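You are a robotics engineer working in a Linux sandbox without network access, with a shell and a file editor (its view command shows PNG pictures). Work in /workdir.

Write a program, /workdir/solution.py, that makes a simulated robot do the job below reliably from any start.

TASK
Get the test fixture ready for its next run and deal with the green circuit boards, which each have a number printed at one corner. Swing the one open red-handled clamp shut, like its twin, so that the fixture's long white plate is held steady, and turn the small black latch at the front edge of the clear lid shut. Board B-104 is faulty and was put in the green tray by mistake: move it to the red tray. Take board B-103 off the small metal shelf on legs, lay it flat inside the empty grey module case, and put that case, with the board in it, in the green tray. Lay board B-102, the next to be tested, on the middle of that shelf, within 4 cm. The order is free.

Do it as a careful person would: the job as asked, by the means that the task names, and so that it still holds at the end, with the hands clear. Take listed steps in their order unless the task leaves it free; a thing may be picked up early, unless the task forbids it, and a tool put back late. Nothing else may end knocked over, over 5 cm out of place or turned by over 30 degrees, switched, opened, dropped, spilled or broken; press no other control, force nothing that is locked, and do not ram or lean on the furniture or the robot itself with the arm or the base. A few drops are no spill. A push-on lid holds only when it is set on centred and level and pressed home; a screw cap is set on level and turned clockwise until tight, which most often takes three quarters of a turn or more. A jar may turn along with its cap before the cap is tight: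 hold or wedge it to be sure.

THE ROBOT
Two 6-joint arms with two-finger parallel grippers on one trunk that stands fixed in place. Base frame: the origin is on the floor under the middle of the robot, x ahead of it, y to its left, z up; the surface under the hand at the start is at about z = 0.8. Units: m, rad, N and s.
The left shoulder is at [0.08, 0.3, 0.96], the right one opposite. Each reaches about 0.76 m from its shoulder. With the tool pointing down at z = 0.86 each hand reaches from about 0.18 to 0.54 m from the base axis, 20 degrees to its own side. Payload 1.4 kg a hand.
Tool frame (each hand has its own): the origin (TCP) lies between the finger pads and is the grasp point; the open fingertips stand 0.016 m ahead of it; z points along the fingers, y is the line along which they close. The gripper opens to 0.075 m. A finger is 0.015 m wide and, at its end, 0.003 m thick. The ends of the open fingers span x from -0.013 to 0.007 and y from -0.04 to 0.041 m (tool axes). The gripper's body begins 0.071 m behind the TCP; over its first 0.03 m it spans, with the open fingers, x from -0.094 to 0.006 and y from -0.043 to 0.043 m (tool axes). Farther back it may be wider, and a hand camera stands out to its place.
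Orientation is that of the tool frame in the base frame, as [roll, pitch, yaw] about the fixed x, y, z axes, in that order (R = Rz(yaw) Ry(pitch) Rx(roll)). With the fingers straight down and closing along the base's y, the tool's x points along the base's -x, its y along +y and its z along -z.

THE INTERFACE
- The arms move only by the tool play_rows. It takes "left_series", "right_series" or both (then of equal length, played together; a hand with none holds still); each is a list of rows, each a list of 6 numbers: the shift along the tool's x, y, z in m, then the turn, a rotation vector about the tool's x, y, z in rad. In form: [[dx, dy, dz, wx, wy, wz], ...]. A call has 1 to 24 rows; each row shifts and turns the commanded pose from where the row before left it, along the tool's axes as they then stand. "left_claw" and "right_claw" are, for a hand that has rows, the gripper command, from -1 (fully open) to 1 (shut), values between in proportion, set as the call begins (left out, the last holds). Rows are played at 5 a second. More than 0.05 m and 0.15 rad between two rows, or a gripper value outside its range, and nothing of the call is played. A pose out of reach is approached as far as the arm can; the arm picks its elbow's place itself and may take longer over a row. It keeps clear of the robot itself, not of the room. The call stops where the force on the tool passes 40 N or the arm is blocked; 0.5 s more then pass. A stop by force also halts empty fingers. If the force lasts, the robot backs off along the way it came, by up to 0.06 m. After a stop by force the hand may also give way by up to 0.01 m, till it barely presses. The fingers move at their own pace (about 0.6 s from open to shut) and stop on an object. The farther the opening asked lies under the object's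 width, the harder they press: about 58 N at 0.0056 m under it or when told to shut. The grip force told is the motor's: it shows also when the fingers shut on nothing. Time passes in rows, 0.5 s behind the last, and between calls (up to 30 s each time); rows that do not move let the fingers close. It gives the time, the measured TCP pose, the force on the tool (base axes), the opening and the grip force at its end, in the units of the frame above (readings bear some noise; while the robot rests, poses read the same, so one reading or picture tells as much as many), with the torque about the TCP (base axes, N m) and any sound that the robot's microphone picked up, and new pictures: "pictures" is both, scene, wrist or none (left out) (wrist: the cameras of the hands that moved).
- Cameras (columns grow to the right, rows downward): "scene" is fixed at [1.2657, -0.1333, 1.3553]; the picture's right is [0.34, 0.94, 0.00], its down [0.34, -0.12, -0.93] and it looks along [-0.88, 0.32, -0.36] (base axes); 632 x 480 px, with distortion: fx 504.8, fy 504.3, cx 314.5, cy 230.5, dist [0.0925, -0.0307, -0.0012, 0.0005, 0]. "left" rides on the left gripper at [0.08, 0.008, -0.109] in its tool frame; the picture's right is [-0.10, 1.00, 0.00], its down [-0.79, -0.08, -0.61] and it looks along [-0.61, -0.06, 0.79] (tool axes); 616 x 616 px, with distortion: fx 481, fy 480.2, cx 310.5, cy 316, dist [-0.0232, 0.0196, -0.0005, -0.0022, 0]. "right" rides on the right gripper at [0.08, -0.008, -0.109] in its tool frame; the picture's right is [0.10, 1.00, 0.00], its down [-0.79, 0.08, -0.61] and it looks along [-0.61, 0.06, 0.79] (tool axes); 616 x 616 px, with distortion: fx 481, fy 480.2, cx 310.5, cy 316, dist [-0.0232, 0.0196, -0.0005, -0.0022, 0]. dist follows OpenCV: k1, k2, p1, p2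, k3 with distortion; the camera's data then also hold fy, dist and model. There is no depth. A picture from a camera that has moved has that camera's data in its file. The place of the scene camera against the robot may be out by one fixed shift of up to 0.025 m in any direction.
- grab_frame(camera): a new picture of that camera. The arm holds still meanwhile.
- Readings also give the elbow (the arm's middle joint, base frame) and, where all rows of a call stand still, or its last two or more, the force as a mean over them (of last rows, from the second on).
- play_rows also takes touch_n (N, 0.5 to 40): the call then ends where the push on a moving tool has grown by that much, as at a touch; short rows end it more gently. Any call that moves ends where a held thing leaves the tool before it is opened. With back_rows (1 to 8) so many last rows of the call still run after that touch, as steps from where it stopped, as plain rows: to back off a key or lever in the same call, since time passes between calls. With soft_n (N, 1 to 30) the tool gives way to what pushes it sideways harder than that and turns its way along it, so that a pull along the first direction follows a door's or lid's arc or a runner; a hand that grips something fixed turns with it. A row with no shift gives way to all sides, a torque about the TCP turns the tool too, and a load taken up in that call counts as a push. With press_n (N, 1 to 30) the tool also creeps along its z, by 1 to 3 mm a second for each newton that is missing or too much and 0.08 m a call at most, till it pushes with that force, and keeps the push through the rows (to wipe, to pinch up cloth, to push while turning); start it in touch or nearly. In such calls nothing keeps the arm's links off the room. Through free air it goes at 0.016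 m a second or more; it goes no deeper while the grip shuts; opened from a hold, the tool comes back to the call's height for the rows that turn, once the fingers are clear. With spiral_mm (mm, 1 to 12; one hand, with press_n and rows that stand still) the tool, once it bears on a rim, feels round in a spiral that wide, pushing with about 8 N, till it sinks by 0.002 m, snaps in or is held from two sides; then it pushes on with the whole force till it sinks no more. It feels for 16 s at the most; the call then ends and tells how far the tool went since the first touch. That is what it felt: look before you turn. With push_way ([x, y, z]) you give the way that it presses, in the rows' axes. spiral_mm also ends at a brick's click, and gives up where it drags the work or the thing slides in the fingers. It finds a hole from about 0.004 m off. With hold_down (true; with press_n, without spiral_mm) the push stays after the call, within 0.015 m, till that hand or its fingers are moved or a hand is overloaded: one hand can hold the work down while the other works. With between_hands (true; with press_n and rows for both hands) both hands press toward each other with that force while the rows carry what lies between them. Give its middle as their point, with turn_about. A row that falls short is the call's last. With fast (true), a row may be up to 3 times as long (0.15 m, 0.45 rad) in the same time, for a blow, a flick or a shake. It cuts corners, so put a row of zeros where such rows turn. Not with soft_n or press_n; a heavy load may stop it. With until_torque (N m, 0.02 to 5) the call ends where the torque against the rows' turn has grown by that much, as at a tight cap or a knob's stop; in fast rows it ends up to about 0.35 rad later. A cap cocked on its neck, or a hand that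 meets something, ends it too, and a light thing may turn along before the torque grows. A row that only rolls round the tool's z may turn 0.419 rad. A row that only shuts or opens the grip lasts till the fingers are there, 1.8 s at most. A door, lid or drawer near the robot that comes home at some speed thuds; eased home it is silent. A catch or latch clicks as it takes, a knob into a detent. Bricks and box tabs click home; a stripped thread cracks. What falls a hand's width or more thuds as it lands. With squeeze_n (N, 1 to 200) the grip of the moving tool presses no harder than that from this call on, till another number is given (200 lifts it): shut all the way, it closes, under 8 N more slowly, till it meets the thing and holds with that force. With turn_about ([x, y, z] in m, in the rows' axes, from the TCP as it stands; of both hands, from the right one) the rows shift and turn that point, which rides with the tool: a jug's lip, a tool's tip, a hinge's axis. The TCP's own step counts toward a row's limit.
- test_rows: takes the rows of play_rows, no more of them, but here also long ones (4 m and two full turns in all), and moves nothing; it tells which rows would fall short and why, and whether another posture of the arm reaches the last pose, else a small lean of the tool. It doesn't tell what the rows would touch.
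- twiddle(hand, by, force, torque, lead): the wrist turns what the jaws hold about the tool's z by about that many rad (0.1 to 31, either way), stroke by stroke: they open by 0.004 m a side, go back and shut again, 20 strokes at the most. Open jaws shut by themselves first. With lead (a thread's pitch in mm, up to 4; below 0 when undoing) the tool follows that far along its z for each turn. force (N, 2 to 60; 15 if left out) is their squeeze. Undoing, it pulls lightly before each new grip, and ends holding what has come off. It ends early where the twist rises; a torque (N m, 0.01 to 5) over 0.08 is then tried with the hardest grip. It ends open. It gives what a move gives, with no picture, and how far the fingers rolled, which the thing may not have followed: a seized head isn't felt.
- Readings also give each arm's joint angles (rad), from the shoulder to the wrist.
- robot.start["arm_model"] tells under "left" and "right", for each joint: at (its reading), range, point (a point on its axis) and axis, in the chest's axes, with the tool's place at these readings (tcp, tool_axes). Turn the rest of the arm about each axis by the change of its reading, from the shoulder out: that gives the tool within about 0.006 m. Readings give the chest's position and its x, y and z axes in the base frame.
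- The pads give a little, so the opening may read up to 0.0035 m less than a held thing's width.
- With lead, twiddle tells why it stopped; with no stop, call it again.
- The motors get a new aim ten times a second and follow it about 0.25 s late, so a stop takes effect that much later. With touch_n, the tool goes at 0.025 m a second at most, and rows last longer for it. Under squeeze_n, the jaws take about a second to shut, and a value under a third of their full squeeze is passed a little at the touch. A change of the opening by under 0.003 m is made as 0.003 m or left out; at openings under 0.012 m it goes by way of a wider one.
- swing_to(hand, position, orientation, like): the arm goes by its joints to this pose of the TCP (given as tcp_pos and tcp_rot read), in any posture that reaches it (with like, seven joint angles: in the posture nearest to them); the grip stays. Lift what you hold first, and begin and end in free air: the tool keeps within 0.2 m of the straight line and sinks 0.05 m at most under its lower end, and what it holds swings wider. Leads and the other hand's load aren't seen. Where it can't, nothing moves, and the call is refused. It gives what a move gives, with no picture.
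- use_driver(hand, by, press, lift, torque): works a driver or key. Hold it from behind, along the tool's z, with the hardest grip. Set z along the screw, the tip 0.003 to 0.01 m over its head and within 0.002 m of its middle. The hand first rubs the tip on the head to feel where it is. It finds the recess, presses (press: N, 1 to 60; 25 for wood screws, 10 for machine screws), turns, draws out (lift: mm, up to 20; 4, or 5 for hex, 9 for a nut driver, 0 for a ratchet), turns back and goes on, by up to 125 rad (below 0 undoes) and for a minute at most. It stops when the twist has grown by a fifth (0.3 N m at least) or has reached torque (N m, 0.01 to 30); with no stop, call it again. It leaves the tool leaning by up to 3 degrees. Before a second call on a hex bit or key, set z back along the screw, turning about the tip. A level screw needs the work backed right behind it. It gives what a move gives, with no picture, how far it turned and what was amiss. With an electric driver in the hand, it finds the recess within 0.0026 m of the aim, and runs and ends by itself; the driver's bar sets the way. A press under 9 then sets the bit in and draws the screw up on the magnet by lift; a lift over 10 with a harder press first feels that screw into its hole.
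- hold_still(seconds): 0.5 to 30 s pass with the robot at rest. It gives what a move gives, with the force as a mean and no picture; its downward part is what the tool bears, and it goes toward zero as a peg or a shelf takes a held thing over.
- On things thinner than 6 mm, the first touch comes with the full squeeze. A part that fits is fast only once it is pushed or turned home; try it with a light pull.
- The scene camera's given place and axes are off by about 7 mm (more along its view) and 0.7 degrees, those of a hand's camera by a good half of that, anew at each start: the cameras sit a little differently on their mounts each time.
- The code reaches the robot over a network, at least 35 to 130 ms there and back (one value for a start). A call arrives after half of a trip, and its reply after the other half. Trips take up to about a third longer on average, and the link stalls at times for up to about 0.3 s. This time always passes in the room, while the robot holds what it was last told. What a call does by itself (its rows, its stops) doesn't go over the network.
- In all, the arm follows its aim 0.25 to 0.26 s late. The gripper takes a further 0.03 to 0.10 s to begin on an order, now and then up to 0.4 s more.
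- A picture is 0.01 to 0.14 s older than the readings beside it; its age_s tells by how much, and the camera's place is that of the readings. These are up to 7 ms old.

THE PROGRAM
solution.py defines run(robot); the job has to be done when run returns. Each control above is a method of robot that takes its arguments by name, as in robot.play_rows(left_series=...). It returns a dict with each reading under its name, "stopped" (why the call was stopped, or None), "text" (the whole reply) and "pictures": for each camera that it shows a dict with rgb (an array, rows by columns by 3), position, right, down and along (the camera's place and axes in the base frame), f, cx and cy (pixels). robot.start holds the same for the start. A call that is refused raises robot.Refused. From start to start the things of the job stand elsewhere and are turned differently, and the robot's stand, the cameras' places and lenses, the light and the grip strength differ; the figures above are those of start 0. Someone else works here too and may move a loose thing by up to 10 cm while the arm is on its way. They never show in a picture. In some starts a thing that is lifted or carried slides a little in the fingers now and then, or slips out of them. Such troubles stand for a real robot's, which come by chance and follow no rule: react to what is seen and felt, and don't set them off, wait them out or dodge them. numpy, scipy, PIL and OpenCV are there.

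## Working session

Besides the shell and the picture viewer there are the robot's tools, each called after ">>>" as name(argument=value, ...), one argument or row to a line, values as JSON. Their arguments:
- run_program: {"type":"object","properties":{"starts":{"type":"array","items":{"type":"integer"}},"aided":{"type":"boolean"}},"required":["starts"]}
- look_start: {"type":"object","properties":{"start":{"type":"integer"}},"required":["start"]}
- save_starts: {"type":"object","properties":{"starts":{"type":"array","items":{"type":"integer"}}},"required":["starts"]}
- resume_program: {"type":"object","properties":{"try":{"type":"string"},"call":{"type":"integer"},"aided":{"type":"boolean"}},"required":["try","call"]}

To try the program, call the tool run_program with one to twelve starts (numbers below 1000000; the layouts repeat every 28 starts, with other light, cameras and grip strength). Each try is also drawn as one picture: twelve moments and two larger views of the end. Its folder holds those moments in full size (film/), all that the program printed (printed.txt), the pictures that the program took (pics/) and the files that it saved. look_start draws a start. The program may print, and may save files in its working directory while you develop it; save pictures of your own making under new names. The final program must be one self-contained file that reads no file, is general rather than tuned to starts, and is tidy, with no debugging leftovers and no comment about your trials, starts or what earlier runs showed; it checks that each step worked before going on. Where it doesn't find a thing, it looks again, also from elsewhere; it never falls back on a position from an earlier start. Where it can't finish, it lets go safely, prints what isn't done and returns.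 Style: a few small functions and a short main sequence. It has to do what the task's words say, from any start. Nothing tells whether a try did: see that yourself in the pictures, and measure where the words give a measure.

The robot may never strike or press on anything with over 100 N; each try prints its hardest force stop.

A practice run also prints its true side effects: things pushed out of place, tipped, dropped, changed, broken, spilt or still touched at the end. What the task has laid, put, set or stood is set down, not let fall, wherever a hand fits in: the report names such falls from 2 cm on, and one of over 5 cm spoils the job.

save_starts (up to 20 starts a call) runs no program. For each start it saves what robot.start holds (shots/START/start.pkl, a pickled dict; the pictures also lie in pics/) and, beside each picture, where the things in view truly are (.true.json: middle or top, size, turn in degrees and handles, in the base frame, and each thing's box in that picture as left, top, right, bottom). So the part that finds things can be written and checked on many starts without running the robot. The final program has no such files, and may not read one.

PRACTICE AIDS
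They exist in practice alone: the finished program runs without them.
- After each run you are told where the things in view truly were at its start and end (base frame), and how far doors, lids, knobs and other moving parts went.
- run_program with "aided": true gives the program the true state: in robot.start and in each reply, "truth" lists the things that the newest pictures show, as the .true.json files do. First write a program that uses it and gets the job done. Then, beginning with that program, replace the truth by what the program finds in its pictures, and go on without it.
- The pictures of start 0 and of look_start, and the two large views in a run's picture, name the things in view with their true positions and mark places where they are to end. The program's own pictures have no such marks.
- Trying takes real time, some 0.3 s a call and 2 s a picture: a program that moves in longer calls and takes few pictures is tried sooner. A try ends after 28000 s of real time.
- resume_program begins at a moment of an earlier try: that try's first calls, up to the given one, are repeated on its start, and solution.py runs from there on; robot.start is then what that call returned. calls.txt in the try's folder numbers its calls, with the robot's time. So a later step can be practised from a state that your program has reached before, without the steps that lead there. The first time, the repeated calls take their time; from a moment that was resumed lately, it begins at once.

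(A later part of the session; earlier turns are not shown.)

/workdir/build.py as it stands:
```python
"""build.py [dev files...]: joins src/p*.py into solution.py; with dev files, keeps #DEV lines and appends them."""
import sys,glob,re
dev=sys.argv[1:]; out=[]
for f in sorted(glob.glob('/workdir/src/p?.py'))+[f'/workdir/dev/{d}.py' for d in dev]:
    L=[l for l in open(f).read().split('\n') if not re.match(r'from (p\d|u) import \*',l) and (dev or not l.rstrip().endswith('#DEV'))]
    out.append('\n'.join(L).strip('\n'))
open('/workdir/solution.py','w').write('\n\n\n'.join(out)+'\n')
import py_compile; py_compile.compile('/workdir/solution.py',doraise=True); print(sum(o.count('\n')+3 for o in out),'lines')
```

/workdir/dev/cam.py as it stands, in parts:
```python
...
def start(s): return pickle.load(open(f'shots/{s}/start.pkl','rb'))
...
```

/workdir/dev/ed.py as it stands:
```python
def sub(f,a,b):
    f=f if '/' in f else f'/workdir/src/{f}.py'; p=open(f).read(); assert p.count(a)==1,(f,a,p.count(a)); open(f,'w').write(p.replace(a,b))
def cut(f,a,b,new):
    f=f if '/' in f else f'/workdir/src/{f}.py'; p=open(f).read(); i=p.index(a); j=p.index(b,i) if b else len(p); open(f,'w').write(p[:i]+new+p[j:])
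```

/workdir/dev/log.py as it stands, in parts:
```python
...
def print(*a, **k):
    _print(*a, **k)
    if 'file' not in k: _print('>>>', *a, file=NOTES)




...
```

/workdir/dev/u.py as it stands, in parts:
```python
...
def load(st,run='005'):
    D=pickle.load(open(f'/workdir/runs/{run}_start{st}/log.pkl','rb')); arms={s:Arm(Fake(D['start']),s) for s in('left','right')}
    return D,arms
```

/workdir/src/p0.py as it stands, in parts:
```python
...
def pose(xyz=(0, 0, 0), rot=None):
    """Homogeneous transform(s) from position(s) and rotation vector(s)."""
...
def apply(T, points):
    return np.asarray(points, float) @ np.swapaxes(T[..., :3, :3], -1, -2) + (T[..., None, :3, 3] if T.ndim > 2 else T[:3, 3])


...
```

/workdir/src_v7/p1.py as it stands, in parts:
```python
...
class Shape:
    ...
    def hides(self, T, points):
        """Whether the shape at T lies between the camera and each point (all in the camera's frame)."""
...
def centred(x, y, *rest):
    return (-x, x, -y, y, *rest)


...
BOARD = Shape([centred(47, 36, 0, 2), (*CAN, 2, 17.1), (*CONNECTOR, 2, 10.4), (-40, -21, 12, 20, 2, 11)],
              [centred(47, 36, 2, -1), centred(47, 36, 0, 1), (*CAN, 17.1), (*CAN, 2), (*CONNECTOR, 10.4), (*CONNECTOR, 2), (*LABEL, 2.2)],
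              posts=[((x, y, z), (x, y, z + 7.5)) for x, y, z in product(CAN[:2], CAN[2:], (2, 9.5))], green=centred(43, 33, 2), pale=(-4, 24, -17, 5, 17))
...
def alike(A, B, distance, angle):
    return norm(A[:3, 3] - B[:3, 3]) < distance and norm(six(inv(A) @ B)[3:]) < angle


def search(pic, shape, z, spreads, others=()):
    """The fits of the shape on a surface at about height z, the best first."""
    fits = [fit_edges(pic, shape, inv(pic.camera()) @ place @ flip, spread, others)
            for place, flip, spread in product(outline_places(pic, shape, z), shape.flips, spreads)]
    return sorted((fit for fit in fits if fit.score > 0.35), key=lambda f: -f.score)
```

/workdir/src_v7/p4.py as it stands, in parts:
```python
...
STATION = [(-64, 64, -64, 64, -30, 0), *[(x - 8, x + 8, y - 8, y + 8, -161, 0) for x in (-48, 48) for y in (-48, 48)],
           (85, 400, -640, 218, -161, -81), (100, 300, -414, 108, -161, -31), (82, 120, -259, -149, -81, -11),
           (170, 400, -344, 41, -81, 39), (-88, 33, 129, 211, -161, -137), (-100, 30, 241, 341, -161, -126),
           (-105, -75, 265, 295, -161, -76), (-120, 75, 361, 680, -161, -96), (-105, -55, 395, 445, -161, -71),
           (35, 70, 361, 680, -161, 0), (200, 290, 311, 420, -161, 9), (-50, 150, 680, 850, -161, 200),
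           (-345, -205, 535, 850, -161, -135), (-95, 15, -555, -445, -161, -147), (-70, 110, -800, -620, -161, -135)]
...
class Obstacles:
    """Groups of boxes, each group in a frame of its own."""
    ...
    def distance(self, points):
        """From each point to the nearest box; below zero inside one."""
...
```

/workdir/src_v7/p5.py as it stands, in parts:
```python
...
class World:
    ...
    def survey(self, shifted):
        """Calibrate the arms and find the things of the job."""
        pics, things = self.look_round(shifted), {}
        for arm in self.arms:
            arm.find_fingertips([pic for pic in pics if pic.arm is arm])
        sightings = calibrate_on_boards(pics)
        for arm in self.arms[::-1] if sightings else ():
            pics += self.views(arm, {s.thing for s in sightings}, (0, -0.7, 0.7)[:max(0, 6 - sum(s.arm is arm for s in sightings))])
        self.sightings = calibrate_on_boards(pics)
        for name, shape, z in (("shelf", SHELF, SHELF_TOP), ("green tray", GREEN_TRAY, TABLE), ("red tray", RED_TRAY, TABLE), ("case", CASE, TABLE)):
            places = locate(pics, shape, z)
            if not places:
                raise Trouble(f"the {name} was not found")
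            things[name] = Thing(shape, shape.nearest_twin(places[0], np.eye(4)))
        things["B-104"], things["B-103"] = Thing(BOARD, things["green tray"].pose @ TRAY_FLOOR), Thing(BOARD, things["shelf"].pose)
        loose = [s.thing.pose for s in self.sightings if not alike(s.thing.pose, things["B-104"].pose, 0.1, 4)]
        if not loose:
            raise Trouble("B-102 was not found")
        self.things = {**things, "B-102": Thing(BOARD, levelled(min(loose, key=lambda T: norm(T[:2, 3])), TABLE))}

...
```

View /workdir/v/a.png

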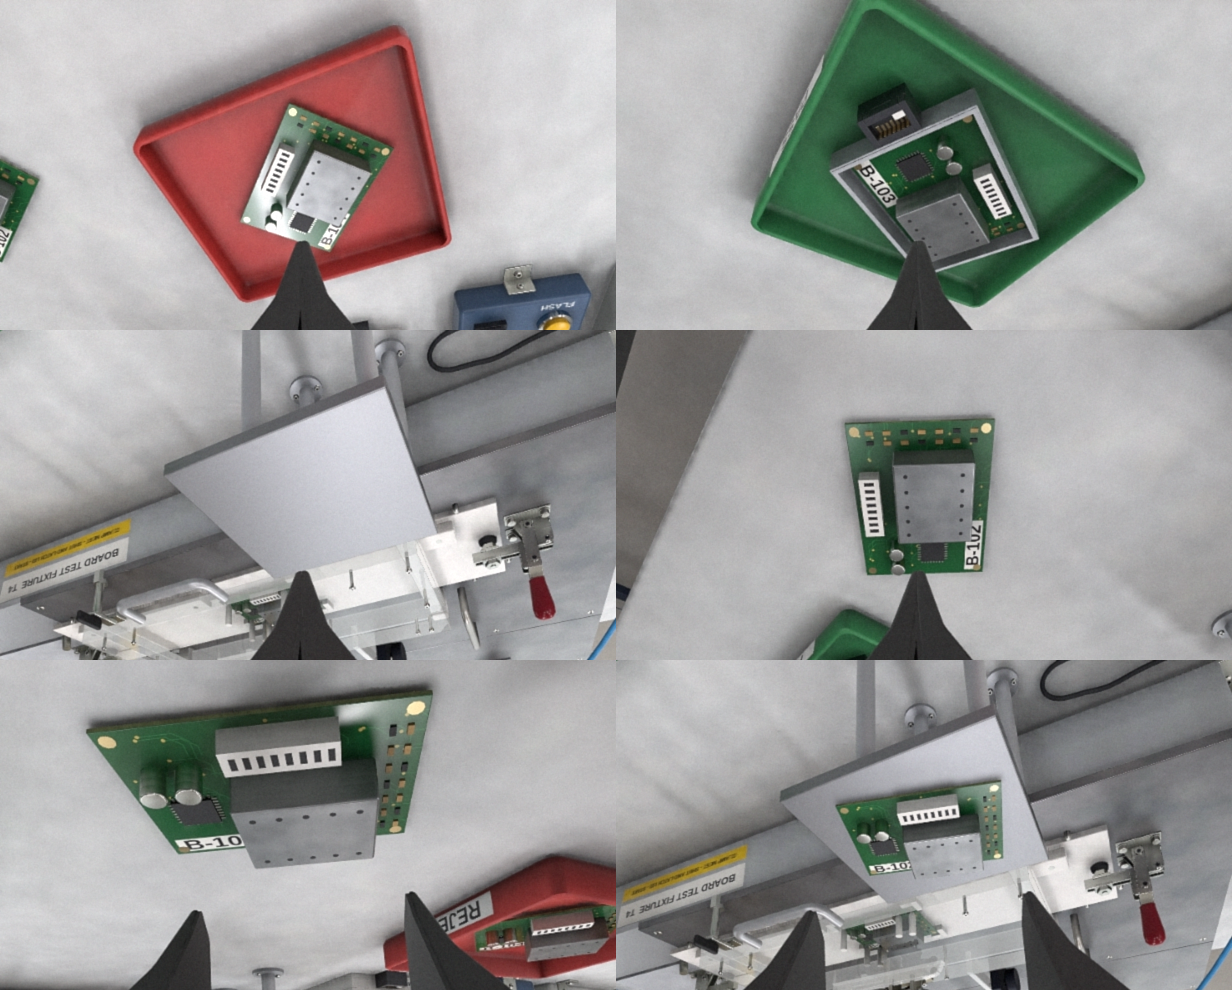

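```bash
cd /workdir; cat > dev/t82.py <<'EOF'
from show import *
import glob,os,pickle,re
from p7 import *
tiles={}
for f in sorted(glob.glob('/workdir/runs/*/log.pkl'))[::-1]:
    st=int(re.search(r'start(\d+)',f).group(1)); L=st%28
    if L in tiles: continue
    try: D=pickle.load(open(f,'rb'))
    except Exception as e: continue
    if not isinstance(D,dict) or 'log' not in D: continue
    row=[]
    for name in ('B-102','B-103','B-104'):
        best=None
        for e in D['log']:
            fit=e.get('fits',{}).get(name)
            if not fit or fit[1] is None: continue
            d=e['data']; K=np.array([[d['f'],0,d['cx']],[0,d['fy'],d['cy']],[0,0,1]])
            c=np.array([(-46,-23,2),(-8,-23,2),(-8,-35.5,2),(-46,-35.5,2)])/1000
            P=apply(fit[1],c); uv=cv2.projectPoints(P,np.zeros(3),np.zeros(3),K,np.array(d['dist']))[0][:,0].astype(np.float32)
            if uv.min()<0 or uv[:,0].max()>615 or uv[:,1].max()>250: continue
            hid=BOARD.hides(fit[1],apply(fit[1],[(-.012,-.026,.0025),(-.012,-.033,.0025)])).sum()
            s=cv2.contourArea(uv)*(0.1**hid)
            if best is None or s>best[0]: best=(s,e,uv)
        t=np.zeros((36,110,3),np.uint8)
        if best:
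            im=cv2.imdecode(best[1]['data']['rgb'],1); t=cv2.warpPerspective(im,cv2.getPerspectiveTransform(best[2],np.float32([(0,0),(110,0),(110,36),(0,36)])),(110,36))[...,::-1]
        row.append(t)
    if any(t.any() for t in row):
        lab=np.zeros((36,50,3),np.uint8); cv2.putText(lab,str(L),(5,26),0,.7,(255,255,255),2); tiles[L]=np.hstack([lab]+row)
T=[tiles.get(i,np.zeros((36,380,3),np.uint8)) for i in range(30)]
cv2.imwrite('/workdir/v/a.png',np.hstack([np.vstack(T[i:i+10]) for i in (0,10,20)])); print(sorted(tiles))
EOF
./py dev/t82.py
```

```text
[0, 1, 2, 3, 4, 5, 6, 8, 9, 10, 13, 14, 15, 16, 17, 18, 19, 20, 21, 22, 23, 24, 25, 26, 27]
```

View /workdir/v/a.png

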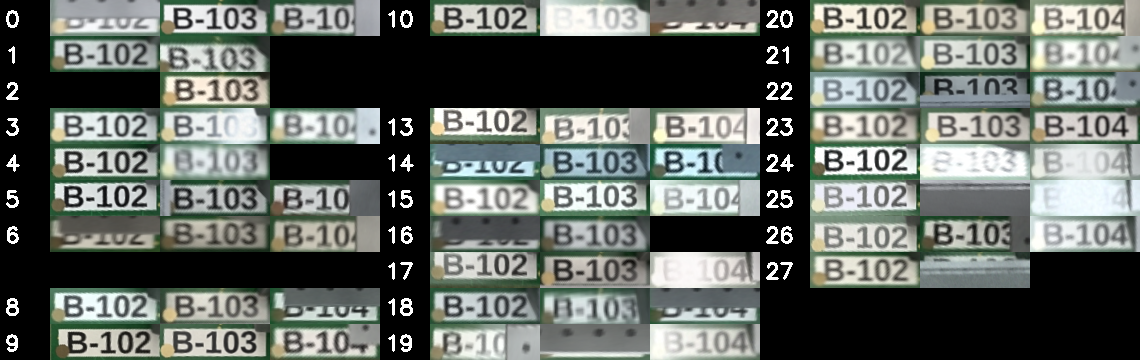

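```bash
cd /workdir; cat > /tmp/e.py <<'EOF'
from ed import *
sub('p5','''        loose = [s.thing.pose for s in self.sightings if not alike(s.thing.pose, things["B-104"].pose, 0.1, 4)]
''','''        elsewhere = Obstacles([(things["shelf"].pose, np.divide(STATION, 1000)), (things["green tray"].pose, [centred(.085, .075, -.02, .02)])])
        loose = [s.thing.pose for s in self.sightings if elsewhere.distance(s.thing.pose[:3, 3]) > 0]
''')
EOF
PYTHONPATH=dev python3 /tmp/e.py; time ./py dev/mock.py 5 1 2>&1 | cut -c1-420
```

```text
Still running in the background as job /tmp/bash_jobs.1000/31f9b7fe51c9 (pid 10263).
```

```bash
cat /tmp/bash_jobs.1000/31f9b7fe51c9/stdout; ps aux | grep mock | head; free -m
```

```text
agent    10267  0.0  0.1   5260  4140 ?        S    06:47   0:00 /bin/bash ./py dev/mock.py 5 1
agent    10409  0.0  0.0   4320  2684 ?        S    07:02   0:00 grep mock
               total        used        free      shared  buff/cache   available
Mem:            3984         860        2881          13         476        3124
Swap:              0           0           0
```

```bash
cat /tmp/bash_jobs.1000/31f9b7fe51c9/stdout /tmp/bash_jobs.1000/31f9b7fe51c9/stderr
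```

```text
0 OK 398 118s 104:l46/10 104:l46/10 103:l58/40R 103:l46/10 ase:l3/10 102:l58/40 sv4 ease 0.7 L2R0|L5R3|(slip B-104)|(fall B-104 0.054)|B-104: left the tool|(moved red tray)|(moved green tray)|All done.
1 OK 388 81s 104:l58/40 103:l58/50R 103:l46/20 ase:r26/20 102:l46/50 sv4 ease 0.8 L4R8|L6R8|(moved red tray)|(moved green tray)|All done.
2 OK 386 111s 104:r46/20 103:r58/50R 103:l46/30 ase:r26/20 102:r46/40 sv4 ease 0.8 L0R5|L3R6|(moved red tray)|(moved green tray)|All done.
3 OK 349 81s 104:r46/10 103:r58/40R 103:r46/20 ase:r3/10 102:r46/0R 102:r46/40 sv4 ease 0.7 L0R4|L3R6|All done.
4 OK 389 118s 104:l46/10 103:l46/40 103:l46/10 ase:l3/10 102:l46/0R 102:l46/40 sv4 ease 0.7 L2R0|L6R3|(slip B-103)|(fall B-103 0.106)|B-103: left the tool|All done.
5 OK 376 119s 104:l46/30 103:l46/50R 103:l46/10 ase:r3/20 102:l46/40 sv4 ease 0.8 L4R5|(moved B-102)|L6R5|All done.
6 OK 376 96s 104:l46/30 103:l58/40R 103:l46/20 ase:r3/20 102:l46/40 sv4 ease 0.8 L4R7|L8R7|(moved green tray)|(moved B-102)|All done.
7 OK 404 89s 104:r46/20 103:l58/50R 103:r46/10 ase:r3/10 102:r46/10R 102:l46/50 sv4 ease 0.8 (moved red tray)|L3R8|L6R8|(moved case)|(moved green tray)|All done.
8 OK 421 74s 104:r58/0R 104:l46/0 103:l46/70R 103:l46/50R 103:l46/40 ase:r26/20 102:l46/50 sv4 ease 1.1 L4R8|L6R8|(moved green tray)|(slip B-104)|(fall B-104 0.045)|B-104: left the tool|(slip B-103)|(fall B-103 0.016)|B-103: left the tool|All done.
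9 OK 386 98s 104:l46/20 104:l46/0 104:l46/20 103:l46/50R 103:l46/10 ase:l3/10 102:l58/40 sv4 ease 0.8 L2R4|L6R5|(slip B-104)|(fall B-104 0.053)|B-104: left the tool|(fall B-104 0.007)|(fall B-104 0.048)|All done.
10 FAIL [1 1 1 0 1 1] 447 104s 104:l46/30 103:l46/60R 103:l46/50R 103:l46/30 ase:r26/20 102:l46/50 sv4 ease 0.8 (moved green tray)|L4R8|L7R8|(slip B-102)|(fall B-102 0.210)|B-102: left the tool|B-102: no grip leads to its goal|Not done: B-102 on the shelf.
11 OK 415 105s 104:r46/20 103:l46/50R 103:r46/0 103:r46/10 ase:r3/0 102:r46/10R 102:l46/50 sv4 ease 0.8 (moved B-102)|L1R7|L4R7|(moved red tray)|(slip B-103)|(fall B-103 0.050)|B-103: left the tool|All done.
12 OK 356 102s 104:r46/40 103:l46/40 ase:r26/20 102:l58/50 sv4 ease 0.7 L1R7|L4R7|(moved green tray)|All done.
13 OK 367 95s 104:r46/20 103:r46/60R 103:r46/40 ase:r26/20 102:r46/40 sv4 ease 1.2 L1R6|L4R6|(slip B-103)|(fall B-103 0.040)|B-103: left the tool|(moved red tray)|(moved B-102)|All done.
14 FAIL [1 0 0 0 1 1] 355 130s 104:l46/30 103:l46/50R 103:l46/40 sv4 ease 1.0 L3R4|L6R6|(moved red tray)|(slip B-103)|(fall B-103 0.196)|B-103: left the tool|B-103: no grip leads to its goal|Not done: B-103 in the case, the case in the green tray, B-102 on the shelf.
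15 OK 343 99s 104:l46/10 103:l46/40 ase:l3/10 102:l58/30 sv4 ease 0.7 L2R0|L6R3|(slip case)|(fall case 0.044)|case: left the tool|All done.
16 OK 385 101s 104:l46/10 103:l46/60R 103:l46/40 ase:l3/20 ase:l3/20 102:l58/40 sv4 ease 0.8 L3R0|L6R3|(slip B-103)|(fall B-103 0.036)|B-103: left the tool|(moved green tray)|(slip case)|(fall case 0.007)|case: left the tool|All done.
17 OK 388 102s 104:r46/20 104:r46/20 103:l46/50R 103:r46/30 ase:r3/10 102:r46/50 sv4 ease 0.8 (moved case)|L1R7|L4R7|(slip B-104)|(fall B-104 0.007)|B-104: left the tool|(moved B-102)|All done.
18 OK 431 78s 104:l58/40 103:l46/50R 103:l46/50R 103:r46/20 ase:r3/20 102:r46/10R 102:l46/50 sv4 ease 0.9 L4R5|L6R6|(moved green tray)|(slip B-103)|B-103: the grip missed|All done.
19 OK 411 71s 104:r46/40 103:l58/50R 103:l46/20 103:r46/30 ase:r3/20 102:l58/50 sv4 ease 1.0 L4R6|L6R6|(slip B-103)|(fall B-103 0.050)|B-103: left the tool|(moved B-102)|(moved green tray)|All done.
20 OK 361 78s 104:r46/10 103:r46/40 ase:r3/0 102:r58/40 sv4 ease 0.7 (moved red tray)|L0R7|L3R7|(moved green tray)|All done.
21 OK 384 93s 104:l46/10 103:l58/40R 103:l46/0 ase:l3/10 102:l46/40 sv4 ease 0.7 (moved red tray)|L2R0|L6R3|(moved B-102)|All done.
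22 OK 384 88s 104:l46/10 103:l58/40R 103:l46/20 ase:l3/10 102:l46/40 sv4 ease 0.8 L3R0|L6R3|(slip B-104)|B-104: left the tool|(moved red tray)|All done.
23 OK 374 81s 104:r46/10 103:r58/40R 103:r46/20 ase:r3/10 102:r58/40 sv4 ease 0.7 (moved green tray)|(moved red tray)|L0R5|L3R6|(slip B-104)|(fall B-104 0.016)|B-104: left the tool|All done.
24 OK 389 94s 104:r46/20 103:l58/50R 103:l46/30 103:r46/20 ase:r26/10 102:r46/50 sv4 ease 0.8 L2R7|L7R7|(slip B-103)|(fall B-103 0.006)|B-103: left the tool|(fall B-103 0.049)|(moved B-102)|All done.
25 FAIL [0 1 0 1 1 1] 459 126s 104:r46/30 103:l46/60R 103:l46/40 102:r46/10R 102:l46/50 sv4 ease 0.7 (moved B-102)|L4R8|L6R8|(slip B-104)|(fall B-104 0.050)|B-104: left the tool|B-104: no grip leads to its goal|Not done: B-104 in the red tray, the case in the green tray.
26 OK 395 75s 104:r46/40 103:l46/50R 103:r46/20 ase:r3/20 102:l46/50 sv4 ease 0.9 L3R8|L7R8|(moved green tray)|(moved B-102)|All done.
27 OK 394 108s 104:l46/10 103:l46/40 ase:l3/10 ase:l26/20 102:l46/0R 102:l46/40 sv4 ease 0.7 L3R0|L6R3|(slip case)|(fall case 0.052)|case: left the tool|(moved green tray)|(moved B-102)|All done.

real	23m19.316s
user	43m53.307s
sys	0m19.487s
```

```bash
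cd /workdir; grep -H -E "STOPPED" runs/0[12-3]*/notes.txt | cut -c1-210 | grep -v -i "force" | head -40; echo; grep -H ">>>" runs/0[1-3]*/notes.txt | grep -v -E "All done|clamp|latch" | cut -c1-150 | tail -40
```

```text
runs/010_start1/notes.txt:[62] STOPPED time: 140.1
runs/018_start74/notes.txt:[148] STOPPED time: 268.5
runs/018_start74/notes.txt:[257] STOPPED time: 465.2
runs/021_start132/notes.txt:[156] STOPPED time: 277.3
runs/021_start132/notes.txt:[163] STOPPED time: 296.2
runs/021_start132/notes.txt:[169] STOPPED time: 312.9
runs/021_start132/notes.txt:[176] STOPPED time: 332.4
runs/021_start132/notes.txt:[183] STOPPED time: 351.4
runs/021_start132/notes.txt:[189] STOPPED time: 368.4
runs/021_start132/notes.txt:[196] STOPPED time: 388.3
runs/021_start132/notes.txt:[203] STOPPED time: 407.6
runs/022_start115/notes.txt:[97] STOPPED time: 175.0
runs/022_start134/notes.txt:[149] STOPPED time: 254.2
runs/023_start132/notes.txt:[3] STOPPED time: 274.3
runs/024_start132/notes.txt:[7] STOPPED time: 277.2
runs/025_start132/notes.txt:[50] STOPPED time: 375.7
runs/025_start132/notes.txt:[77] STOPPED time: 428.4
runs/025_start132/notes.txt:[128] STOPPED time: 531.0
runs/025_start132/notes.txt:[129] STOPPED time: 533.7
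runs/025_start132/notes.txt:[158] STOPPED time: 592.8
runs/025_start132/notes.txt:[159] STOPPED time: 595.8
runs/025_start132/notes.txt:[170] STOPPED time: 622.9
runs/026_start163/notes.txt:[63] STOPPED time: 118.6
runs/027_start132/notes.txt:[34] STOPPED time: 332.1
runs/027_start132/notes.txt:[131] STOPPED time: 513.2
runs/027_start132/notes.txt:[142] STOPPED time: 539.6
runs/027_start132/notes.txt:[158] STOPPED time: 572.6
runs/027_start132/notes.txt:[159] STOPPED time: 575.4
runs/031_start132/notes.txt:[9] STOPPED time: 360.4
runs/032_start132/notes.txt:[9] STOPPED time: 359.9
runs/032_start132/notes.txt:[20] STOPPED time: 379.4
runs/035_start176/notes.txt:[178] STOPPED time: 317.6
runs/035_start176/notes.txt:[190] STOPPED time: 339.1

runs/017_start36/notes.txt:>>> B-104: it is no longer where it was
runs/017_start36/notes.txt:>>> case: the fingers don't get down beside it
runs/017_start36/notes.txt:>>> case: the fingers don't get down beside it
runs/017_start53/notes.txt:>>> B-103: it is no longer where it was
runs/017_start53/notes.txt:>>> B-103: it is no longer where it was
runs/017_start53/notes.txt:>>> B-103: it is no longer where it was
runs/017_start53/notes.txt:>>> B-103: it is no longer where it was
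runs/017_start53/notes.txt:>>> B-103: it is no longer where it was
runs/017_start53/notes.txt:>>> B-103: it is no longer where it was
runs/017_start53/notes.txt:>>> B-103: it is no longer where it was
runs/017_start53/notes.txt:>>> B-103: it is no longer where it was
runs/017_start53/notes.txt:>>> B-103: it is no longer where it was
runs/017_start53/notes.txt:>>> B-103: it is no longer where it was
runs/017_start53/notes.txt:>>> B-103: it is no longer where it was
runs/018_start53/notes.txt:>>> B-103: it is no longer where it was
runs/018_start53/notes.txt:>>> B-103: it is no longer where it was
runs/018_start53/notes.txt:>>> B-103: it is no longer where it was
runs/018_start53/notes.txt:>>> case: the green tray is no longer where it was
runs/018_start61/notes.txt:>>> B-104: it is no longer where it was
runs/018_start70/notes.txt:>>> B-104: it is no longer where it was
runs/018_start70/notes.txt:>>> B-103: the goal is out of reach with this grip
runs/018_start70/notes.txt:>>> B-102: the fingers don't get down beside it
runs/018_start70/notes.txt:>>> B-102: the fingers don't get down beside it
runs/018_start70/notes.txt:>>> B-102: the fingers don't get down beside it
runs/018_start70/notes.txt:>>> B-102: the fingers don't get down beside it
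runs/018_start70/notes.txt:>>> B-102: the fingers don't get down beside it
runs/018_start74/notes.txt:>>> case: stopped in row 8 (right hand): the held thing left the tool; the commanded pose is now the measured one
runs/018_start74/notes.txt:>>> B-102: stopped in row 6 (left hand): the held thing left the tool; the commanded pose is now the measured one
runs/021_start132/notes.txt:>>> B-104: it is no longer where it was
runs/022_start115/notes.txt:>>> B-103: stopped in row 8 (right hand): the held thing left the tool; the commanded pose is now the measured one
runs/022_start132/notes.txt:>>> B-102: it is no longer where it was
runs/022_start134/notes.txt:>>> case: stopped in row 8 (left hand): the held thing left the tool; the commanded pose is now the measured one
runs/025_start132/notes.txt:>>> False
runs/026_start143/notes.txt:>>> B-104: it is no longer where it was
runs/026_start163/notes.txt:>>> B-104: stopped in row 8 (right hand): the held thing left the tool; the commanded pose is now the measured one
runs/027_start132/notes.txt:>>> False
runs/033_start132/notes.txt:>>> False
runs/034_start132/notes.txt:>>> False
runs/035_start176/notes.txt:>>> case: stopped in row 7 (right hand): the held thing left the tool; the commanded pose is now the measured one
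runs/035_start176/notes.txt:>>> case: stopped in row 6 (right hand): the held thing left the tool; the commanded pose is now the measured one
```

```bash
cd /workdir; for r in 010_start1 018_start74 022_start115 022_start134 026_start163 035_start176; do echo "== $r"; grep -n -B2 "STOPPED" runs/$r/notes.txt | grep -v "^--" | cut -c1-110 | grep -E "gripped|STOPPED|held|look|vantage|lower"; grep -A14 "STOPPED" runs/$r/notes.txt | grep -E "MOVED|look#" | cut -c1-200 | head -3; done
```

```text
== 010_start1
12:[62] STOPPED time: 140.1
== 018_start74
87-[147] gripped 1.8 3.2
88:[148] STOPPED time: 268.5
189-[253] gripped 56.8 58.2
190-[255] look#71 l None | HELD tilt 0.1 [-5.5  5.9  2.2]-0.1
191:[257] STOPPED time: 465.2
[151] look#50 r case | case 0.61/0.57[-5.7  5.   2.1]0.3
[153] look#51 r green tray | green tray 0.61/0.42[-4.6  2.8  0. ]0.1 | case 0.56/0.67[-5.3  3.9 -0.9]0.5
[260] look#72 l B-102 | green tray 0.74/0.36[-5.2  2.8  0. ]0.1 | case 0.62/0.55[-5.6  2.3 -0.5]0.3
== 022_start115
40-[96] gripped 56.9 58.2
41:[97] STOPPED time: 175.0
[100] look#37 r B-103 | B-103 0.78/0.44[-5.2 -0.1 -0.2]-0.1
[102] look#38 r case | case 0.58/0.71[-8.  -0.2  0.5]-0.3
== 022_start134
89-[148] gripped 1.9 3.2
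90:[149] STOPPED time: 254.2
[152] look#53 l case | case 0.65/0.64[-7.4 -4.7  1.1]-0.3
[154] look#54 l green tray | green tray 0.56/0.40[-8.  -7.7  0. ]-0.9
== 026_start163
12-[62] gripped 45 45.8
13:[63] STOPPED time: 118.6
[66] look#26 r B-104 | B-104 0.61/0.57[ 5.4  2.2 -0.3]0.5
[68] look#27 r red tray | red tray 0.48/0.44[6. 5. 0.]0.3
== 035_start176
111-[177] gripped 25.1 26
112:[178] STOPPED time: 317.6
132-[189] gripped 25.1 26
133:[190] STOPPED time: 339.1
[181] look#59 r case | case 0.50/0.61[-10.4  -1.4   2. ]0.1
[183] look#60 r green tray | green tray 0.60/0.44[-10.3  -2.9   0. ]-0.1 | case 0.48/0.60[-9.7 -2.3 -0.3]-0.1
[193] look#62 r case | case 0.48/0.61[-10.2  -0.2   2.2]0.1
```

```bash
cd /workdir; python3 build.py log
```

```text
1446 lines
```

>>> run_program(
  starts=[206,207,208,209,210,211,212,213,214,215,216,217],
  aided=true,
)

```text
start 206: the simulator could not run this start; take another

start 207: the program ran to its end; ended at 790 s after 411 calls; force stops 0; side effects: none; picture: runs/037_start207/film.png
truly, at the start (base frame, m): console-side clamp lever middle [0.78, 0.191, 0.932], turned to 58.0 degrees (shut 0.0, open 58.0); lid latch middle [0.677, -0.266, 0.936], turned to 90.0 degrees (shut 0.0, open 90.0); circuit board middle [0.4, -0.23, 0.813], turned 90.0 degrees; circuit board middle [0.612, 0.02, 0.97], turned -132.0 degrees; grey module case middle [0.403, -0.064, 0.807], turned -66.0 degrees; green tray top [0.4, -0.23, 0.803], turned 90.0 degrees; circuit board middle [0.241, -0.05, 0.809], turned 130.0 degrees; pick-off shelf top [0.59, 0.026, 0.961], turned 90.0 degrees; pass tray middle [0.4, -0.23, 0.811], turned 90.0 degrees; programming plug middle [0.5, 0.295, 0.847], turned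 90.0 degrees; flash button middle [0.502, 0.348, 0.835], slid to -0.0 (shut 0.0, open 0.004); emergency stop button middle [0.51, 0.435, 0.886], slid to 0.0 (shut 0.0, open 0.008); electronics module middle [0.562, 0.185, 0.81], turned 93.0 degrees; module cover middle [0.57, 0.185, 0.818], turned 93.0 degrees; reject tray middle [0.273, 0.122, 0.811], turned 100.0 degrees; reset button middle [0.505, 0.525, 0.867], slid to -0.0 (shut 0.0, open 0.004)
truly, at the end (base frame, m): console-side clamp lever middle [0.78, 0.143, 0.955], turned to -0.0 degrees (shut 0.0, open 58.0); lid latch middle [0.677, -0.265, 0.936], turned to -0.0 degrees (shut 0.0, open 90.0); circuit board middle [0.275, 0.124, 0.813], turned -155.0 degrees; circuit board middle [0.396, -0.231, 0.815], turned -165.0 degrees; grey module case middle [0.403, -0.23, 0.811], turned -75.0 degrees; green tray top [0.4, -0.23, 0.803], turned 90.0 degrees; circuit board middle [0.589, 0.016, 0.97], turned -120.0 degrees; pick-off shelf top [0.59, 0.026, 0.961], turned 90.0 degrees; module cover middle [0.32, 0.6, 0.818], turned 90.0 degrees; electronics module middle [0.312, 0.6, 0.81], turned 90.0 degrees; emergency stop button middle [0.51, 0.435, 0.886], slid to 0.0 (shut 0.0, open 0.008); reset button middle [0.505, 0.525, 0.867], slid to -0.0 (shut 0.0, open 0.004); flash button middle [0.502, 0.348, 0.835], slid to -0.0 (shut 0.0, open 0.004); pass tray middle [0.4, -0.23, 0.811], turned 90.0 degrees; programming plug middle [0.5, 0.295, 0.847], turned 90.0 degrees; start button middle [0.505, 0.565, 0.867], slid to -0.0 (shut 0.0, open 0.004)
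truly, parts that move: console-side clamp lever turns from 0 (shut) to 58 (open) degrees: 58 at the start, -0 to 58 on the way, -0 at the end; lid latch turns from 0 (shut) to 90 (open) degrees: 90 at the start, -0 to 90 on the way, -0 at the end; flash button slides from 0 (shut) to 4 (open) mm: -0 at the start, -0 to -0 on the way, -0 at the end; emergency stop button slides from 0 (shut) to 8 (open) mm: 0 at the start, 0 to 0 on the way, 0 at the end; reset button slides from 0 (shut) to 4 (open) mm: -0 at the start, -0 to -0 on the way, -0 at the end; start button slides from 0 (shut) to 4 (open) mm: -0 at the start, -0 to -0 on the way, -0 at the end; sprung pressure fingers slides from 0 (shut) to 3 (open) mm: 1.4 at the start, 1.4 to 1.4 on the way, 1.4 at the end; console-side clamp arm turns from 0 (shut) to 90 (open) degrees: 88 at the start, 0 to 88 on the way, 0 at the end
B-102: it doesn't go down into its place
All done.

start 208: the simulator could not run this start; take another

start 209: the simulator could not run this start; take another

start 210: the simulator could not run this start; take another

start 211: the simulator could not run this start; take another

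start 212: the program ran to its end; ended at 534 s after 271 calls; force stops 0; side effects: none; picture: runs/037_start212/film.png
truly, at the start (base frame, m): console-side clamp lever middle [0.78, 0.391, 0.932], turned to 58.0 degrees (shut 0.0, open 58.0); lid latch middle [0.677, -0.066, 0.936], turned to 90.0 degrees (shut 0.0, open 90.0); circuit board middle [0.4, -0.03, 0.813], turned 90.0 degrees; red tray top [0.379, 0.406, 0.803], turned 161.0 degrees; circuit board middle [0.601, 0.215, 0.97], turned 138.0 degrees; grey module case middle [0.441, 0.171, 0.807], turned -63.0 degrees; green tray top [0.4, -0.03, 0.803], turned 90.0 degrees; circuit board middle [0.296, 0.156, 0.809], turned 97.0 degrees; pick-off shelf top [0.59, 0.226, 0.961], turned 90.0 degrees; reject tray middle [0.379, 0.406, 0.811], turned 161.0 degrees; grey case cover middle [0.55, -0.285, 0.806], turned 94.0 degrees; electronics module middle [0.562, 0.385, 0.81], turned 93.0 degrees; module cover middle [0.57, 0.385, 0.818], turned 93.0 degrees; programming plug middle [0.5, 0.495, 0.847], turned 90.0 degrees; programming lead middle [0.622, 0.423, 0.813]; flash button middle [0.502, 0.548, 0.835], slid to -0.0 (shut 0.0, open 0.004)
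truly, at the end (base frame, m): console-side clamp lever middle [0.78, 0.343, 0.955], turned to -0.0 degrees (shut 0.0, open 58.0); lid latch middle [0.677, -0.065, 0.936], turned to -0.0 degrees (shut 0.0, open 90.0); circuit board middle [0.381, 0.407, 0.813], turned 131.0 degrees; red tray top [0.379, 0.406, 0.803], turned 161.0 degrees; circuit board middle [0.396, -0.035, 0.815], turned -1.0 degrees; grey module case middle [0.402, -0.034, 0.811], turned -90.0 degrees; green tray top [0.4, -0.03, 0.803], turned 90.0 degrees; circuit board middle [0.589, 0.213, 0.97], turned 165.0 degrees; pick-off shelf top [0.59, 0.226, 0.961], turned 90.0 degrees; reject tray middle [0.379, 0.406, 0.811], turned 161.0 degrees; programming plug middle [0.5, 0.495, 0.847], turned 90.0 degrees; flash button middle [0.502, 0.548, 0.835], slid to -0.0 (shut 0.0, open 0.004); emergency stop button middle [0.51, 0.635, 0.886], slid to 0.0 (shut 0.0, open 0.008); module cover middle [0.57, 0.385, 0.818], turned 93.0 degrees; electronics module middle [0.562, 0.385, 0.81], turned 93.0 degrees; grey case cover middle [0.55, -0.285, 0.806], turned 94.0 degrees
truly, parts that move: console-side clamp lever turns from 0 (shut) to 58 (open) degrees: 58 at the start, -0 to 58 on the way, -0 at the end; lid latch turns from 0 (shut) to 90 (open) degrees: 90 at the start, -0 to 90 on the way, -0 at the end; flash button slides from 0 (shut) to 4 (open) mm: -0 at the start, -0 to -0 on the way, -0 at the end; console-side clamp arm turns from 0 (shut) to 90 (open) degrees: 88 at the start, 0 to 88 on the way, 0 at the end; emergency stop button slides from 0 (shut) to 8 (open) mm: 0 at the start, 0 to 0 on the way, 0 at the end; sprung pressure fingers slides from 0 (shut) to 3 (open) mm: 1.4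 at the start, 1.4 to 1.4 on the way, 1.4 at the end; acrylic fixture lid turns from 0 (shut) to 72 (open) degrees: -0 at the start, -0 to -0 on the way, -0 at the end; air regulator knob turns from 0 (shut) to 270 (open) degrees: 225 at the start, 225 to 225 on the way, 225 at the end
All done.

start 213: the simulator could not run this start; take another

start 214: the program ran to its end; ended at 2121 s after 1089 calls; force stops 0; side effects: board on the floor; picture: runs/037_start214/film.png
truly, at the start (base frame, m): console-side clamp lever middle [0.83, 0.241, 0.932], turned to 58.0 degrees (shut 0.0, open 58.0); lid latch middle [0.727, -0.216, 0.936], turned to 90.0 degrees (shut 0.0, open 90.0); circuit board middle [0.45, -0.18, 0.813], turned 90.0 degrees; red tray top [0.37, 0.294, 0.803], turned 139.0 degrees; circuit board middle [0.634, 0.064, 0.97], turned 51.0 degrees; grey module case middle [0.471, 0.033, 0.807], turned -140.0 degrees; green tray top [0.45, -0.18, 0.803], turned 90.0 degrees; circuit board middle [0.316, 0.025, 0.809], turned 70.0 degrees; pick-off shelf top [0.64, 0.076, 0.961], turned 90.0 degrees; reject tray middle [0.37, 0.294, 0.811], turned 139.0 degrees; pass tray middle [0.45, -0.18, 0.811], turned 90.0 degrees; programming plug middle [0.55, 0.345, 0.847], turned 90.0 degrees; flash button middle [0.552, 0.398, 0.835], slid to -0.0 (shut 0.0, open 0.004); electronics module middle [0.612, 0.235, 0.81], turned 93.0 degrees; module cover middle [0.62, 0.235, 0.818], turned 93.0 degrees; emergency stop button middle [0.56, 0.485, 0.886], slid to 0.0 (shut 0.0, open 0.008)
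truly, at the end (base frame, m): console-side clamp lever middle [0.83, 0.193, 0.955], turned to -0.0 degrees (shut 0.0, open 58.0); lid latch middle [0.727, -0.215, 0.936], turned to -0.0 degrees (shut 0.0, open 90.0); circuit board middle [0.369, 0.288, 0.813], turned -131.0 degrees; red tray top [0.37, 0.294, 0.803], turned 139.0 degrees; circuit board middle [0.444, -0.177, 0.815], turned -30.0 degrees; grey module case middle [0.451, -0.182, 0.811], turned -120.0 degrees; green tray top [0.45, -0.18, 0.803], turned 90.0 degrees; pick-off shelf top [0.64, 0.076, 0.961], turned 90.0 degrees; reject tray middle [0.37, 0.294, 0.811], turned 139.0 degrees; module cover middle [0.37, 0.65, 0.818], turned 90.0 degrees; electronics module middle [0.362, 0.65, 0.81], turned 90.0 degrees; emergency stop button middle [0.56, 0.485, 0.886], slid to 0.0 (shut 0.0, open 0.008); programming plug middle [0.55, 0.345, 0.847], turned 90.0 degrees; flash button middle [0.552, 0.398, 0.835], slid to -0.0 (shut 0.0, open 0.004); pass tray middle [0.45, -0.18, 0.811], turned 90.0 degrees; reset button middle [0.555, 0.575, 0.867], slid to -0.0 (shut 0.0, open 0.004)
truly, parts that move: console-side clamp lever turns from 0 (shut) to 58 (open) degrees: 58 at the start, -0 to 58 on the way, -0 at the end; lid latch turns from 0 (shut) to 90 (open) degrees: 90 at the start, -0 to 90 on the way, -0 at the end; flash button slides from 0 (shut) to 4 (open) mm: -0 at the start, -0 to -0 on the way, -0 at the end; emergency stop button slides from 0 (shut) to 8 (open) mm: 0 at the start, 0 to 0 on the way, 0 at the end; reset button slides from 0 (shut) to 4 (open) mm: -0 at the start, -0 to -0 on the way, -0 at the end; sprung pressure fingers slides from 0 (shut) to 3 (open) mm: 1.4 at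 the start, 1.4 to 1.4 on the way, 1.4 at the end; acrylic fixture lid turns from 0 (shut) to 72 (open) degrees: -0 at the start, -0 to -0 on the way, -0 at the end; console-side clamp arm turns from 0 (shut) to 90 (open) degrees: 88 at the start, 0 to 88 on the way, 0 at the end
B-104: stopped in row 5 (left hand): the held thing left the tool; the commanded pose is now the measured one
B-104: it is no longer where it was
B-103: the fingers don't get down beside it
B-102: B-102 was not found
B-102: B-102 was not found
B-102: B-102 was not found
B-102: B-102 was not found
B-102: B-102 was not found
B-102: B-102 was not found
B-102: B-102 was not found
B-102: B-102 was not found
B-102: B-102 was not found
B-102: B-102 was not found
B-102: B-102 was not found
B-102: B-102 was not found
B-102: B-102 was not found
Not done: B-102 on the shelf.

start 215: the program ran to its end; ended at 698 s after 335 calls; force stops 0; side effects: none; picture: runs/037_start215/film.png
truly, at the start (base frame, m): console-side clamp lever middle [0.83, 0.241, 0.932], turned to 58.0 degrees (shut 0.0, open 58.0); lid latch middle [0.727, -0.216, 0.936], turned to 90.0 degrees (shut 0.0, open 90.0); circuit board middle [0.45, -0.18, 0.813], turned 90.0 degrees; red tray top [0.398, 0.229, 0.803], turned 153.0 degrees; circuit board middle [0.656, 0.091, 0.97], turned 167.0 degrees; grey module case middle [0.479, 0.028, 0.807], turned -128.0 degrees; green tray top [0.45, -0.18, 0.803], turned 90.0 degrees; circuit board middle [0.3, 0.057, 0.809], turned 93.0 degrees; pick-off shelf top [0.64, 0.076, 0.961], turned 90.0 degrees; reject tray middle [0.398, 0.229, 0.811], turned 153.0 degrees; pass tray middle [0.45, -0.18, 0.811], turned 90.0 degrees; programming plug middle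 [0.55, 0.345, 0.847], turned 90.0 degrees; electronics module middle [0.612, 0.235, 0.81], turned 93.0 degrees; module cover middle [0.62, 0.235, 0.818], turned 93.0 degrees; emergency stop button middle [0.56, 0.485, 0.886], slid to 0.0 (shut 0.0, open 0.008); grey case cover middle [0.6, -0.435, 0.806], turned 94.0 degrees
truly, at the end (base frame, m): console-side clamp lever middle [0.83, 0.193, 0.955], turned to -0.0 degrees (shut 0.0, open 58.0); lid latch middle [0.727, -0.215, 0.936], turned to -0.0 degrees (shut 0.0, open 90.0); circuit board middle [0.401, 0.238, 0.813], turned 153.0 degrees; red tray top [0.398, 0.229, 0.803], turned 153.0 degrees; circuit board middle [0.452, -0.179, 0.815], turned 150.0 degrees; grey module case middle [0.458, -0.184, 0.811], turned -120.0 degrees; green tray top [0.45, -0.18, 0.803], turned 90.0 degrees; circuit board middle [0.642, 0.064, 0.97], turned -120.0 degrees; pick-off shelf top [0.64, 0.076, 0.961], turned 90.0 degrees; reject tray middle [0.398, 0.229, 0.811], turned 153.0 degrees; module cover middle [0.37, 0.65, 0.818], turned 90.0 degrees; electronics module middle [0.362, 0.65, 0.81], turned 90.0 degrees; emergency stop button middle [0.56, 0.485, 0.886], slid to 0.0 (shut 0.0, open 0.008); programming plug middle [0.55, 0.345, 0.847], turned 90.0 degrees; flash button middle [0.552, 0.398, 0.835], slid to -0.0 (shut 0.0, open 0.004); pass tray middle [0.45, -0.18, 0.811], turned 90.0 degrees
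truly, parts that move: console-side clamp lever turns from 0 (shut) to 58 (open) degrees: 58 at the start, -0 to 58 on the way, -0 at the end; lid latch turns from 0 (shut) to 90 (open) degrees: 90 at the start, -0 to 90 on the way, -0 at the end; emergency stop button slides from 0 (shut) to 8 (open) mm: 0 at the start, 0 to 0 on the way, 0 at the end; reset button slides from 0 (shut) to 4 (open) mm: -0 at the start, -0 to -0 on the way, -0 at the end; flash button slides from 0 (shut) to 4 (open) mm: -0 at the start, -0 to -0 on the way, -0 at the end; console-side clamp arm turns from 0 (shut) to 90 (open) degrees: 88 at the start, 0 to 88 on the way, 0 at the end; sprung pressure fingers slides from 0 (shut) to 3 (open) mm: 1.4 at the start, 1.4 to 1.4 on the way, 1.4 at the end; acrylic fixture lid turns from 0 (shut) to 72 (open) degrees: -0 at the start, -0 to -0 on the way, -0 at the end
All done.

start 216: the simulator could not run this start; take another

start 217: the simulator could not run this start; take another
```

```bash
cd /workdir; grep -h "real" runs/037_*/notes.txt; grep -n "PLAN\|>>>" runs/037_start214/notes.txt | head -20 | cut -c1-150; n=$(grep -n "PLAN B-102" runs/037_start214/notes.txt | head -1 | cut -d: -f1); sed -n "$((n-3)),$((n+36))p" runs/037_start214/notes.txt | cut -c1-230
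```

```text
[411] real 1.44e+03 sim 790 rss 367
[271] real 1.25e+03 sim 534 rss 375
[1089] real 2.32e+03 sim 2.12e+03 rss 594
[335] real 1.36e+03 sim 698 rss 384
7:[50] PLAN B-104 left 0.0582 40 False [2.4 1.8 1.8]
28:>>> B-104: stopped in row 5 (left hand): the held thing left the tool; the commanded pose is now the measured one
32:[72] PLAN B-104 left 0.0582 40 False [2.1 1.8 1.8]
35:>>> B-104: it is no longer where it was
38:[82] PLAN B-104 right 0.0458 20 True [0.7 3.4 inf]
62:[110] PLAN B-104 left 0.0458 10 False [0.9 0.6 0.6]
90:[139] PLAN B-103 left 0.0458 50 True [2.4 4.8 inf]
98:>>> B-103: the fingers don't get down beside it
101:[152] PLAN B-103 left 0.0458 50 True [2.4 4.8 inf]
120:[180] PLAN B-103 right 0.0458 20 False [0.8 1.  1. ]
147:[207] PLAN case right 0.0032 20 False [1.4 1.  1. ]
244:[321] PLAN B-102 right 0.0458 10 True [0.8 5.7 inf]
272:>>> B-102: B-102 was not found
281:>>> B-102: B-102 was not found
290:>>> B-102: B-102 was not found
298:>>> B-102: B-102 was not found
306:>>> B-102: B-102 was not found
314:>>> B-102: B-102 was not found
322:>>> B-102: B-102 was not found
330:>>> B-102: B-102 was not found
[319] MOVED shelf [10.  -0.4 -0.7]
[319] look#86 l shelf | shelf 0.58/0.75[ 3.2  6.1 -0.5]0.2
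[321] look#87 l B-102 | B-102 0.74/0.53[-6.7  5.1  1.4]-0.0
[321] PLAN B-102 right 0.0458 10 True [0.8 5.7 inf]
[326] look#88 r B-102 | B-102 0.69/0.49[-6.8  4.4  0.1]-0.0
[327] settle [-1.5 -0.6 -0.8] [ 0.3 -0.3 -0.2]
[328] settle [ 2.1 -1.3  0.4] [0.2 0.2 0.1]
[329] settle [ 1.5 -0.8  1.4] [-0.2 -0.1  0.1]
[330] gripped 45.1 45.8
[332] held 0.78/0.36 [-0.9 -0.1 -0.7]
[332] look#89 r None | HELD tilt 0.3 [-5.9  4.5  1.4]-0.0
[334] held 0.75/0.36 [ 0.  -0.   0.1]
[334] look#90 r None | HELD tilt 0.3 [-5.9  4.3  0.9]0.1 tilt1
[335] lower 0.025 [-3.5 -2.5 23. ] [ 0.1  0.3 -0.7]
[336] held 0.71/0.36 [-0.  -0.  -0.1]
[336] look#91 r None | HELD tilt 0.2 [-6.4  3.5  1.1]0.6
[337] lower 0.02 [-3.  -1.2 18.1] [-0.3  0.6 -0.4]
[338] held 0.76/0.36 [0.1 0.  0. ]
[338] look#92 r None | HELD tilt 0.8 [-6.2  3.7  1.1]0.5
[339] lower 0.016 [ 1.7  1.4 15.9] [ 0.2 -0.1  0.1]
[340] lower 0.012 [ 0.3 -0.6 11.9] [0.2 0.  0.2]
[341] lower 0.006 [ 0.3 -0.7  5.7] [0.2 0.2 0.2]
[342] lower -0.001 [ 0.4 -0.9  0.6] [ 0.1  0.2 -0. ]
[345] look#93 r B-102 | 
[348] look#94 l shelf | shelf 0.60/0.75[ 3.7  5.5 -0.1]0.4
[350] look#95 l B-102 | 
[352] look#96 l B-102 | 
[354] look#97 l B-102 | 
[356] look#98 l B-102 | 
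[358] look#99 l B-102 | 
[360] look#100 l B-102 | 
>>> B-102: B-102 was not found
[406] MOVED shelf [-9.   0.6 -0.3]
[406] look#121 l shelf | shelf 0.58/0.75[-6.3  6.3 -0.6]0.5
[408] look#122 l B-102 | 
[410] look#123 l B-102 | 
[412] look#124 l B-102 | 
[414] look#125 l B-102 | green tray 0.65/0.37[-0.9  6.4  0. ]0.1 | case 0.57/0.58[-2.   6.4  0.4]0.7 | B-103 0.54/0.38[-2.7  6.6  0.2]0.4
[416] look#126 l B-102 | 
[418] look#127 l B-102 | 
```

```bash
cd /workdir; n=$(grep -n "PLAN B-102" runs/037_start207/notes.txt | head -1 | cut -d: -f1); sed -n "$((n)),$((n+150))p" runs/037_start207/notes.txt | cut -c1-200 | grep -v "settle" | awk 'NR<32 || /PLAN|>>>/'
```

```text
[249] PLAN B-102 right 0.0458 10 True [0.6 5.3 inf]
[252] look#74 r B-102 | B-102 0.75/0.52[ 7.9  3.4 -0.1]0.1
[257] gripped 45 45.8
[259] held 0.74/0.35 [-1.   0.1  0.1]
[259] look#75 r None | HELD tilt 0.5 [8.  3.8 0.5]0.9
[261] held 0.71/0.35 [-0.1 -0.   0.2]
[261] look#76 r None | HELD tilt 0.5 [ 9.   4.8 -0.2]0.8
[262] lower 0.025 [-0.6 -0.7 25.1] [-0.   0.4 -0.2]
[263] held 0.73/0.35 [ 0.1  0.  -0.2]
[263] look#77 r None | HELD tilt 0.4 [9.2 4.  0.2]0.3
[264] lower 0.02 [-0.4  0.5 20.3] [-0.2 -0.  -0.2]
[265] held 0.74/0.35 [ 0.  0. -0.]
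[265] look#78 r None | HELD tilt 0.2 [9.5 4.6 0.2]0.2
[266] lower 0.016 [-0.8  0.4 15.9] [-0.2  0.   0.1]
[267] lower 0.012 [ 1.1  0.6 13.2] [ 0.2 -0.1  0.1]
[268] lower 0.006 [-0.6 -1.1  5. ] [ 0.2 -0.1  0.1]
[269] lower -0.001 [ 0.1 -0.1  0.1] [ 0.2 -0.1  0. ]
[272] look#79 r B-102 | B-102 0.78/0.48[9.6 4.4 0.3]-0.1
[274] look#80 r shelf | shelf 0.61/0.75[6.1 4.6 0.8]0.3
[276] look#81 r B-102 | B-102 0.72/0.58[ 8.3  4.6 -0.2]-0.2
[276] PLAN B-102 left 0.0458 50 False [1.7 1.8 1.8]
[281] look#82 l B-102 | B-102 0.72/0.42[ 8.4  3.5 -0.3]-0.4
[287] gripped 45 45.8
[289] look#83 l None | HELD tilt 0.6 [ 7.7  1.5 13.9]-0.8 tilt17
[292] look#84 l None | shelf 0.62/0.50[7.5 4.1 0.1]0.4 | HELD tilt 0.1 [10.4  3.3 14.2]-0.2 tilt17
[293] lower 0.025 [-0.9  1.8 24.9] [-0.3  0.5  0.2]
[294] look#85 l None | shelf 0.61/0.45[6.9 3.8 0.4]0.3 | HELD tilt 0.6 [10.5  3.7 14.3]-0.5 tilt17
[295] lower 0.02 [ 2.5 -1.  24.3] [-0.2 -0.8  0.1]
[296] look#86 l None | shelf 0.67/0.44[6.4 3.6 1.2]0.4 | HELD tilt 0.8 [10.2  3.5 14.8]-0.6 tilt15
[297] lower 0.016 [ 2.4 -1.4 23. ] [ 0.1 -1.5  0.2]
[298] lower 0.012 [ 4.4 -2.4 21.8] [ 0.1 -2.1  0.2]
>>> B-102: it doesn't go down into its place
[384] PLAN B-102 left 0.0458 50 False [1.6 1.8 1.8]
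>>> All done.
```

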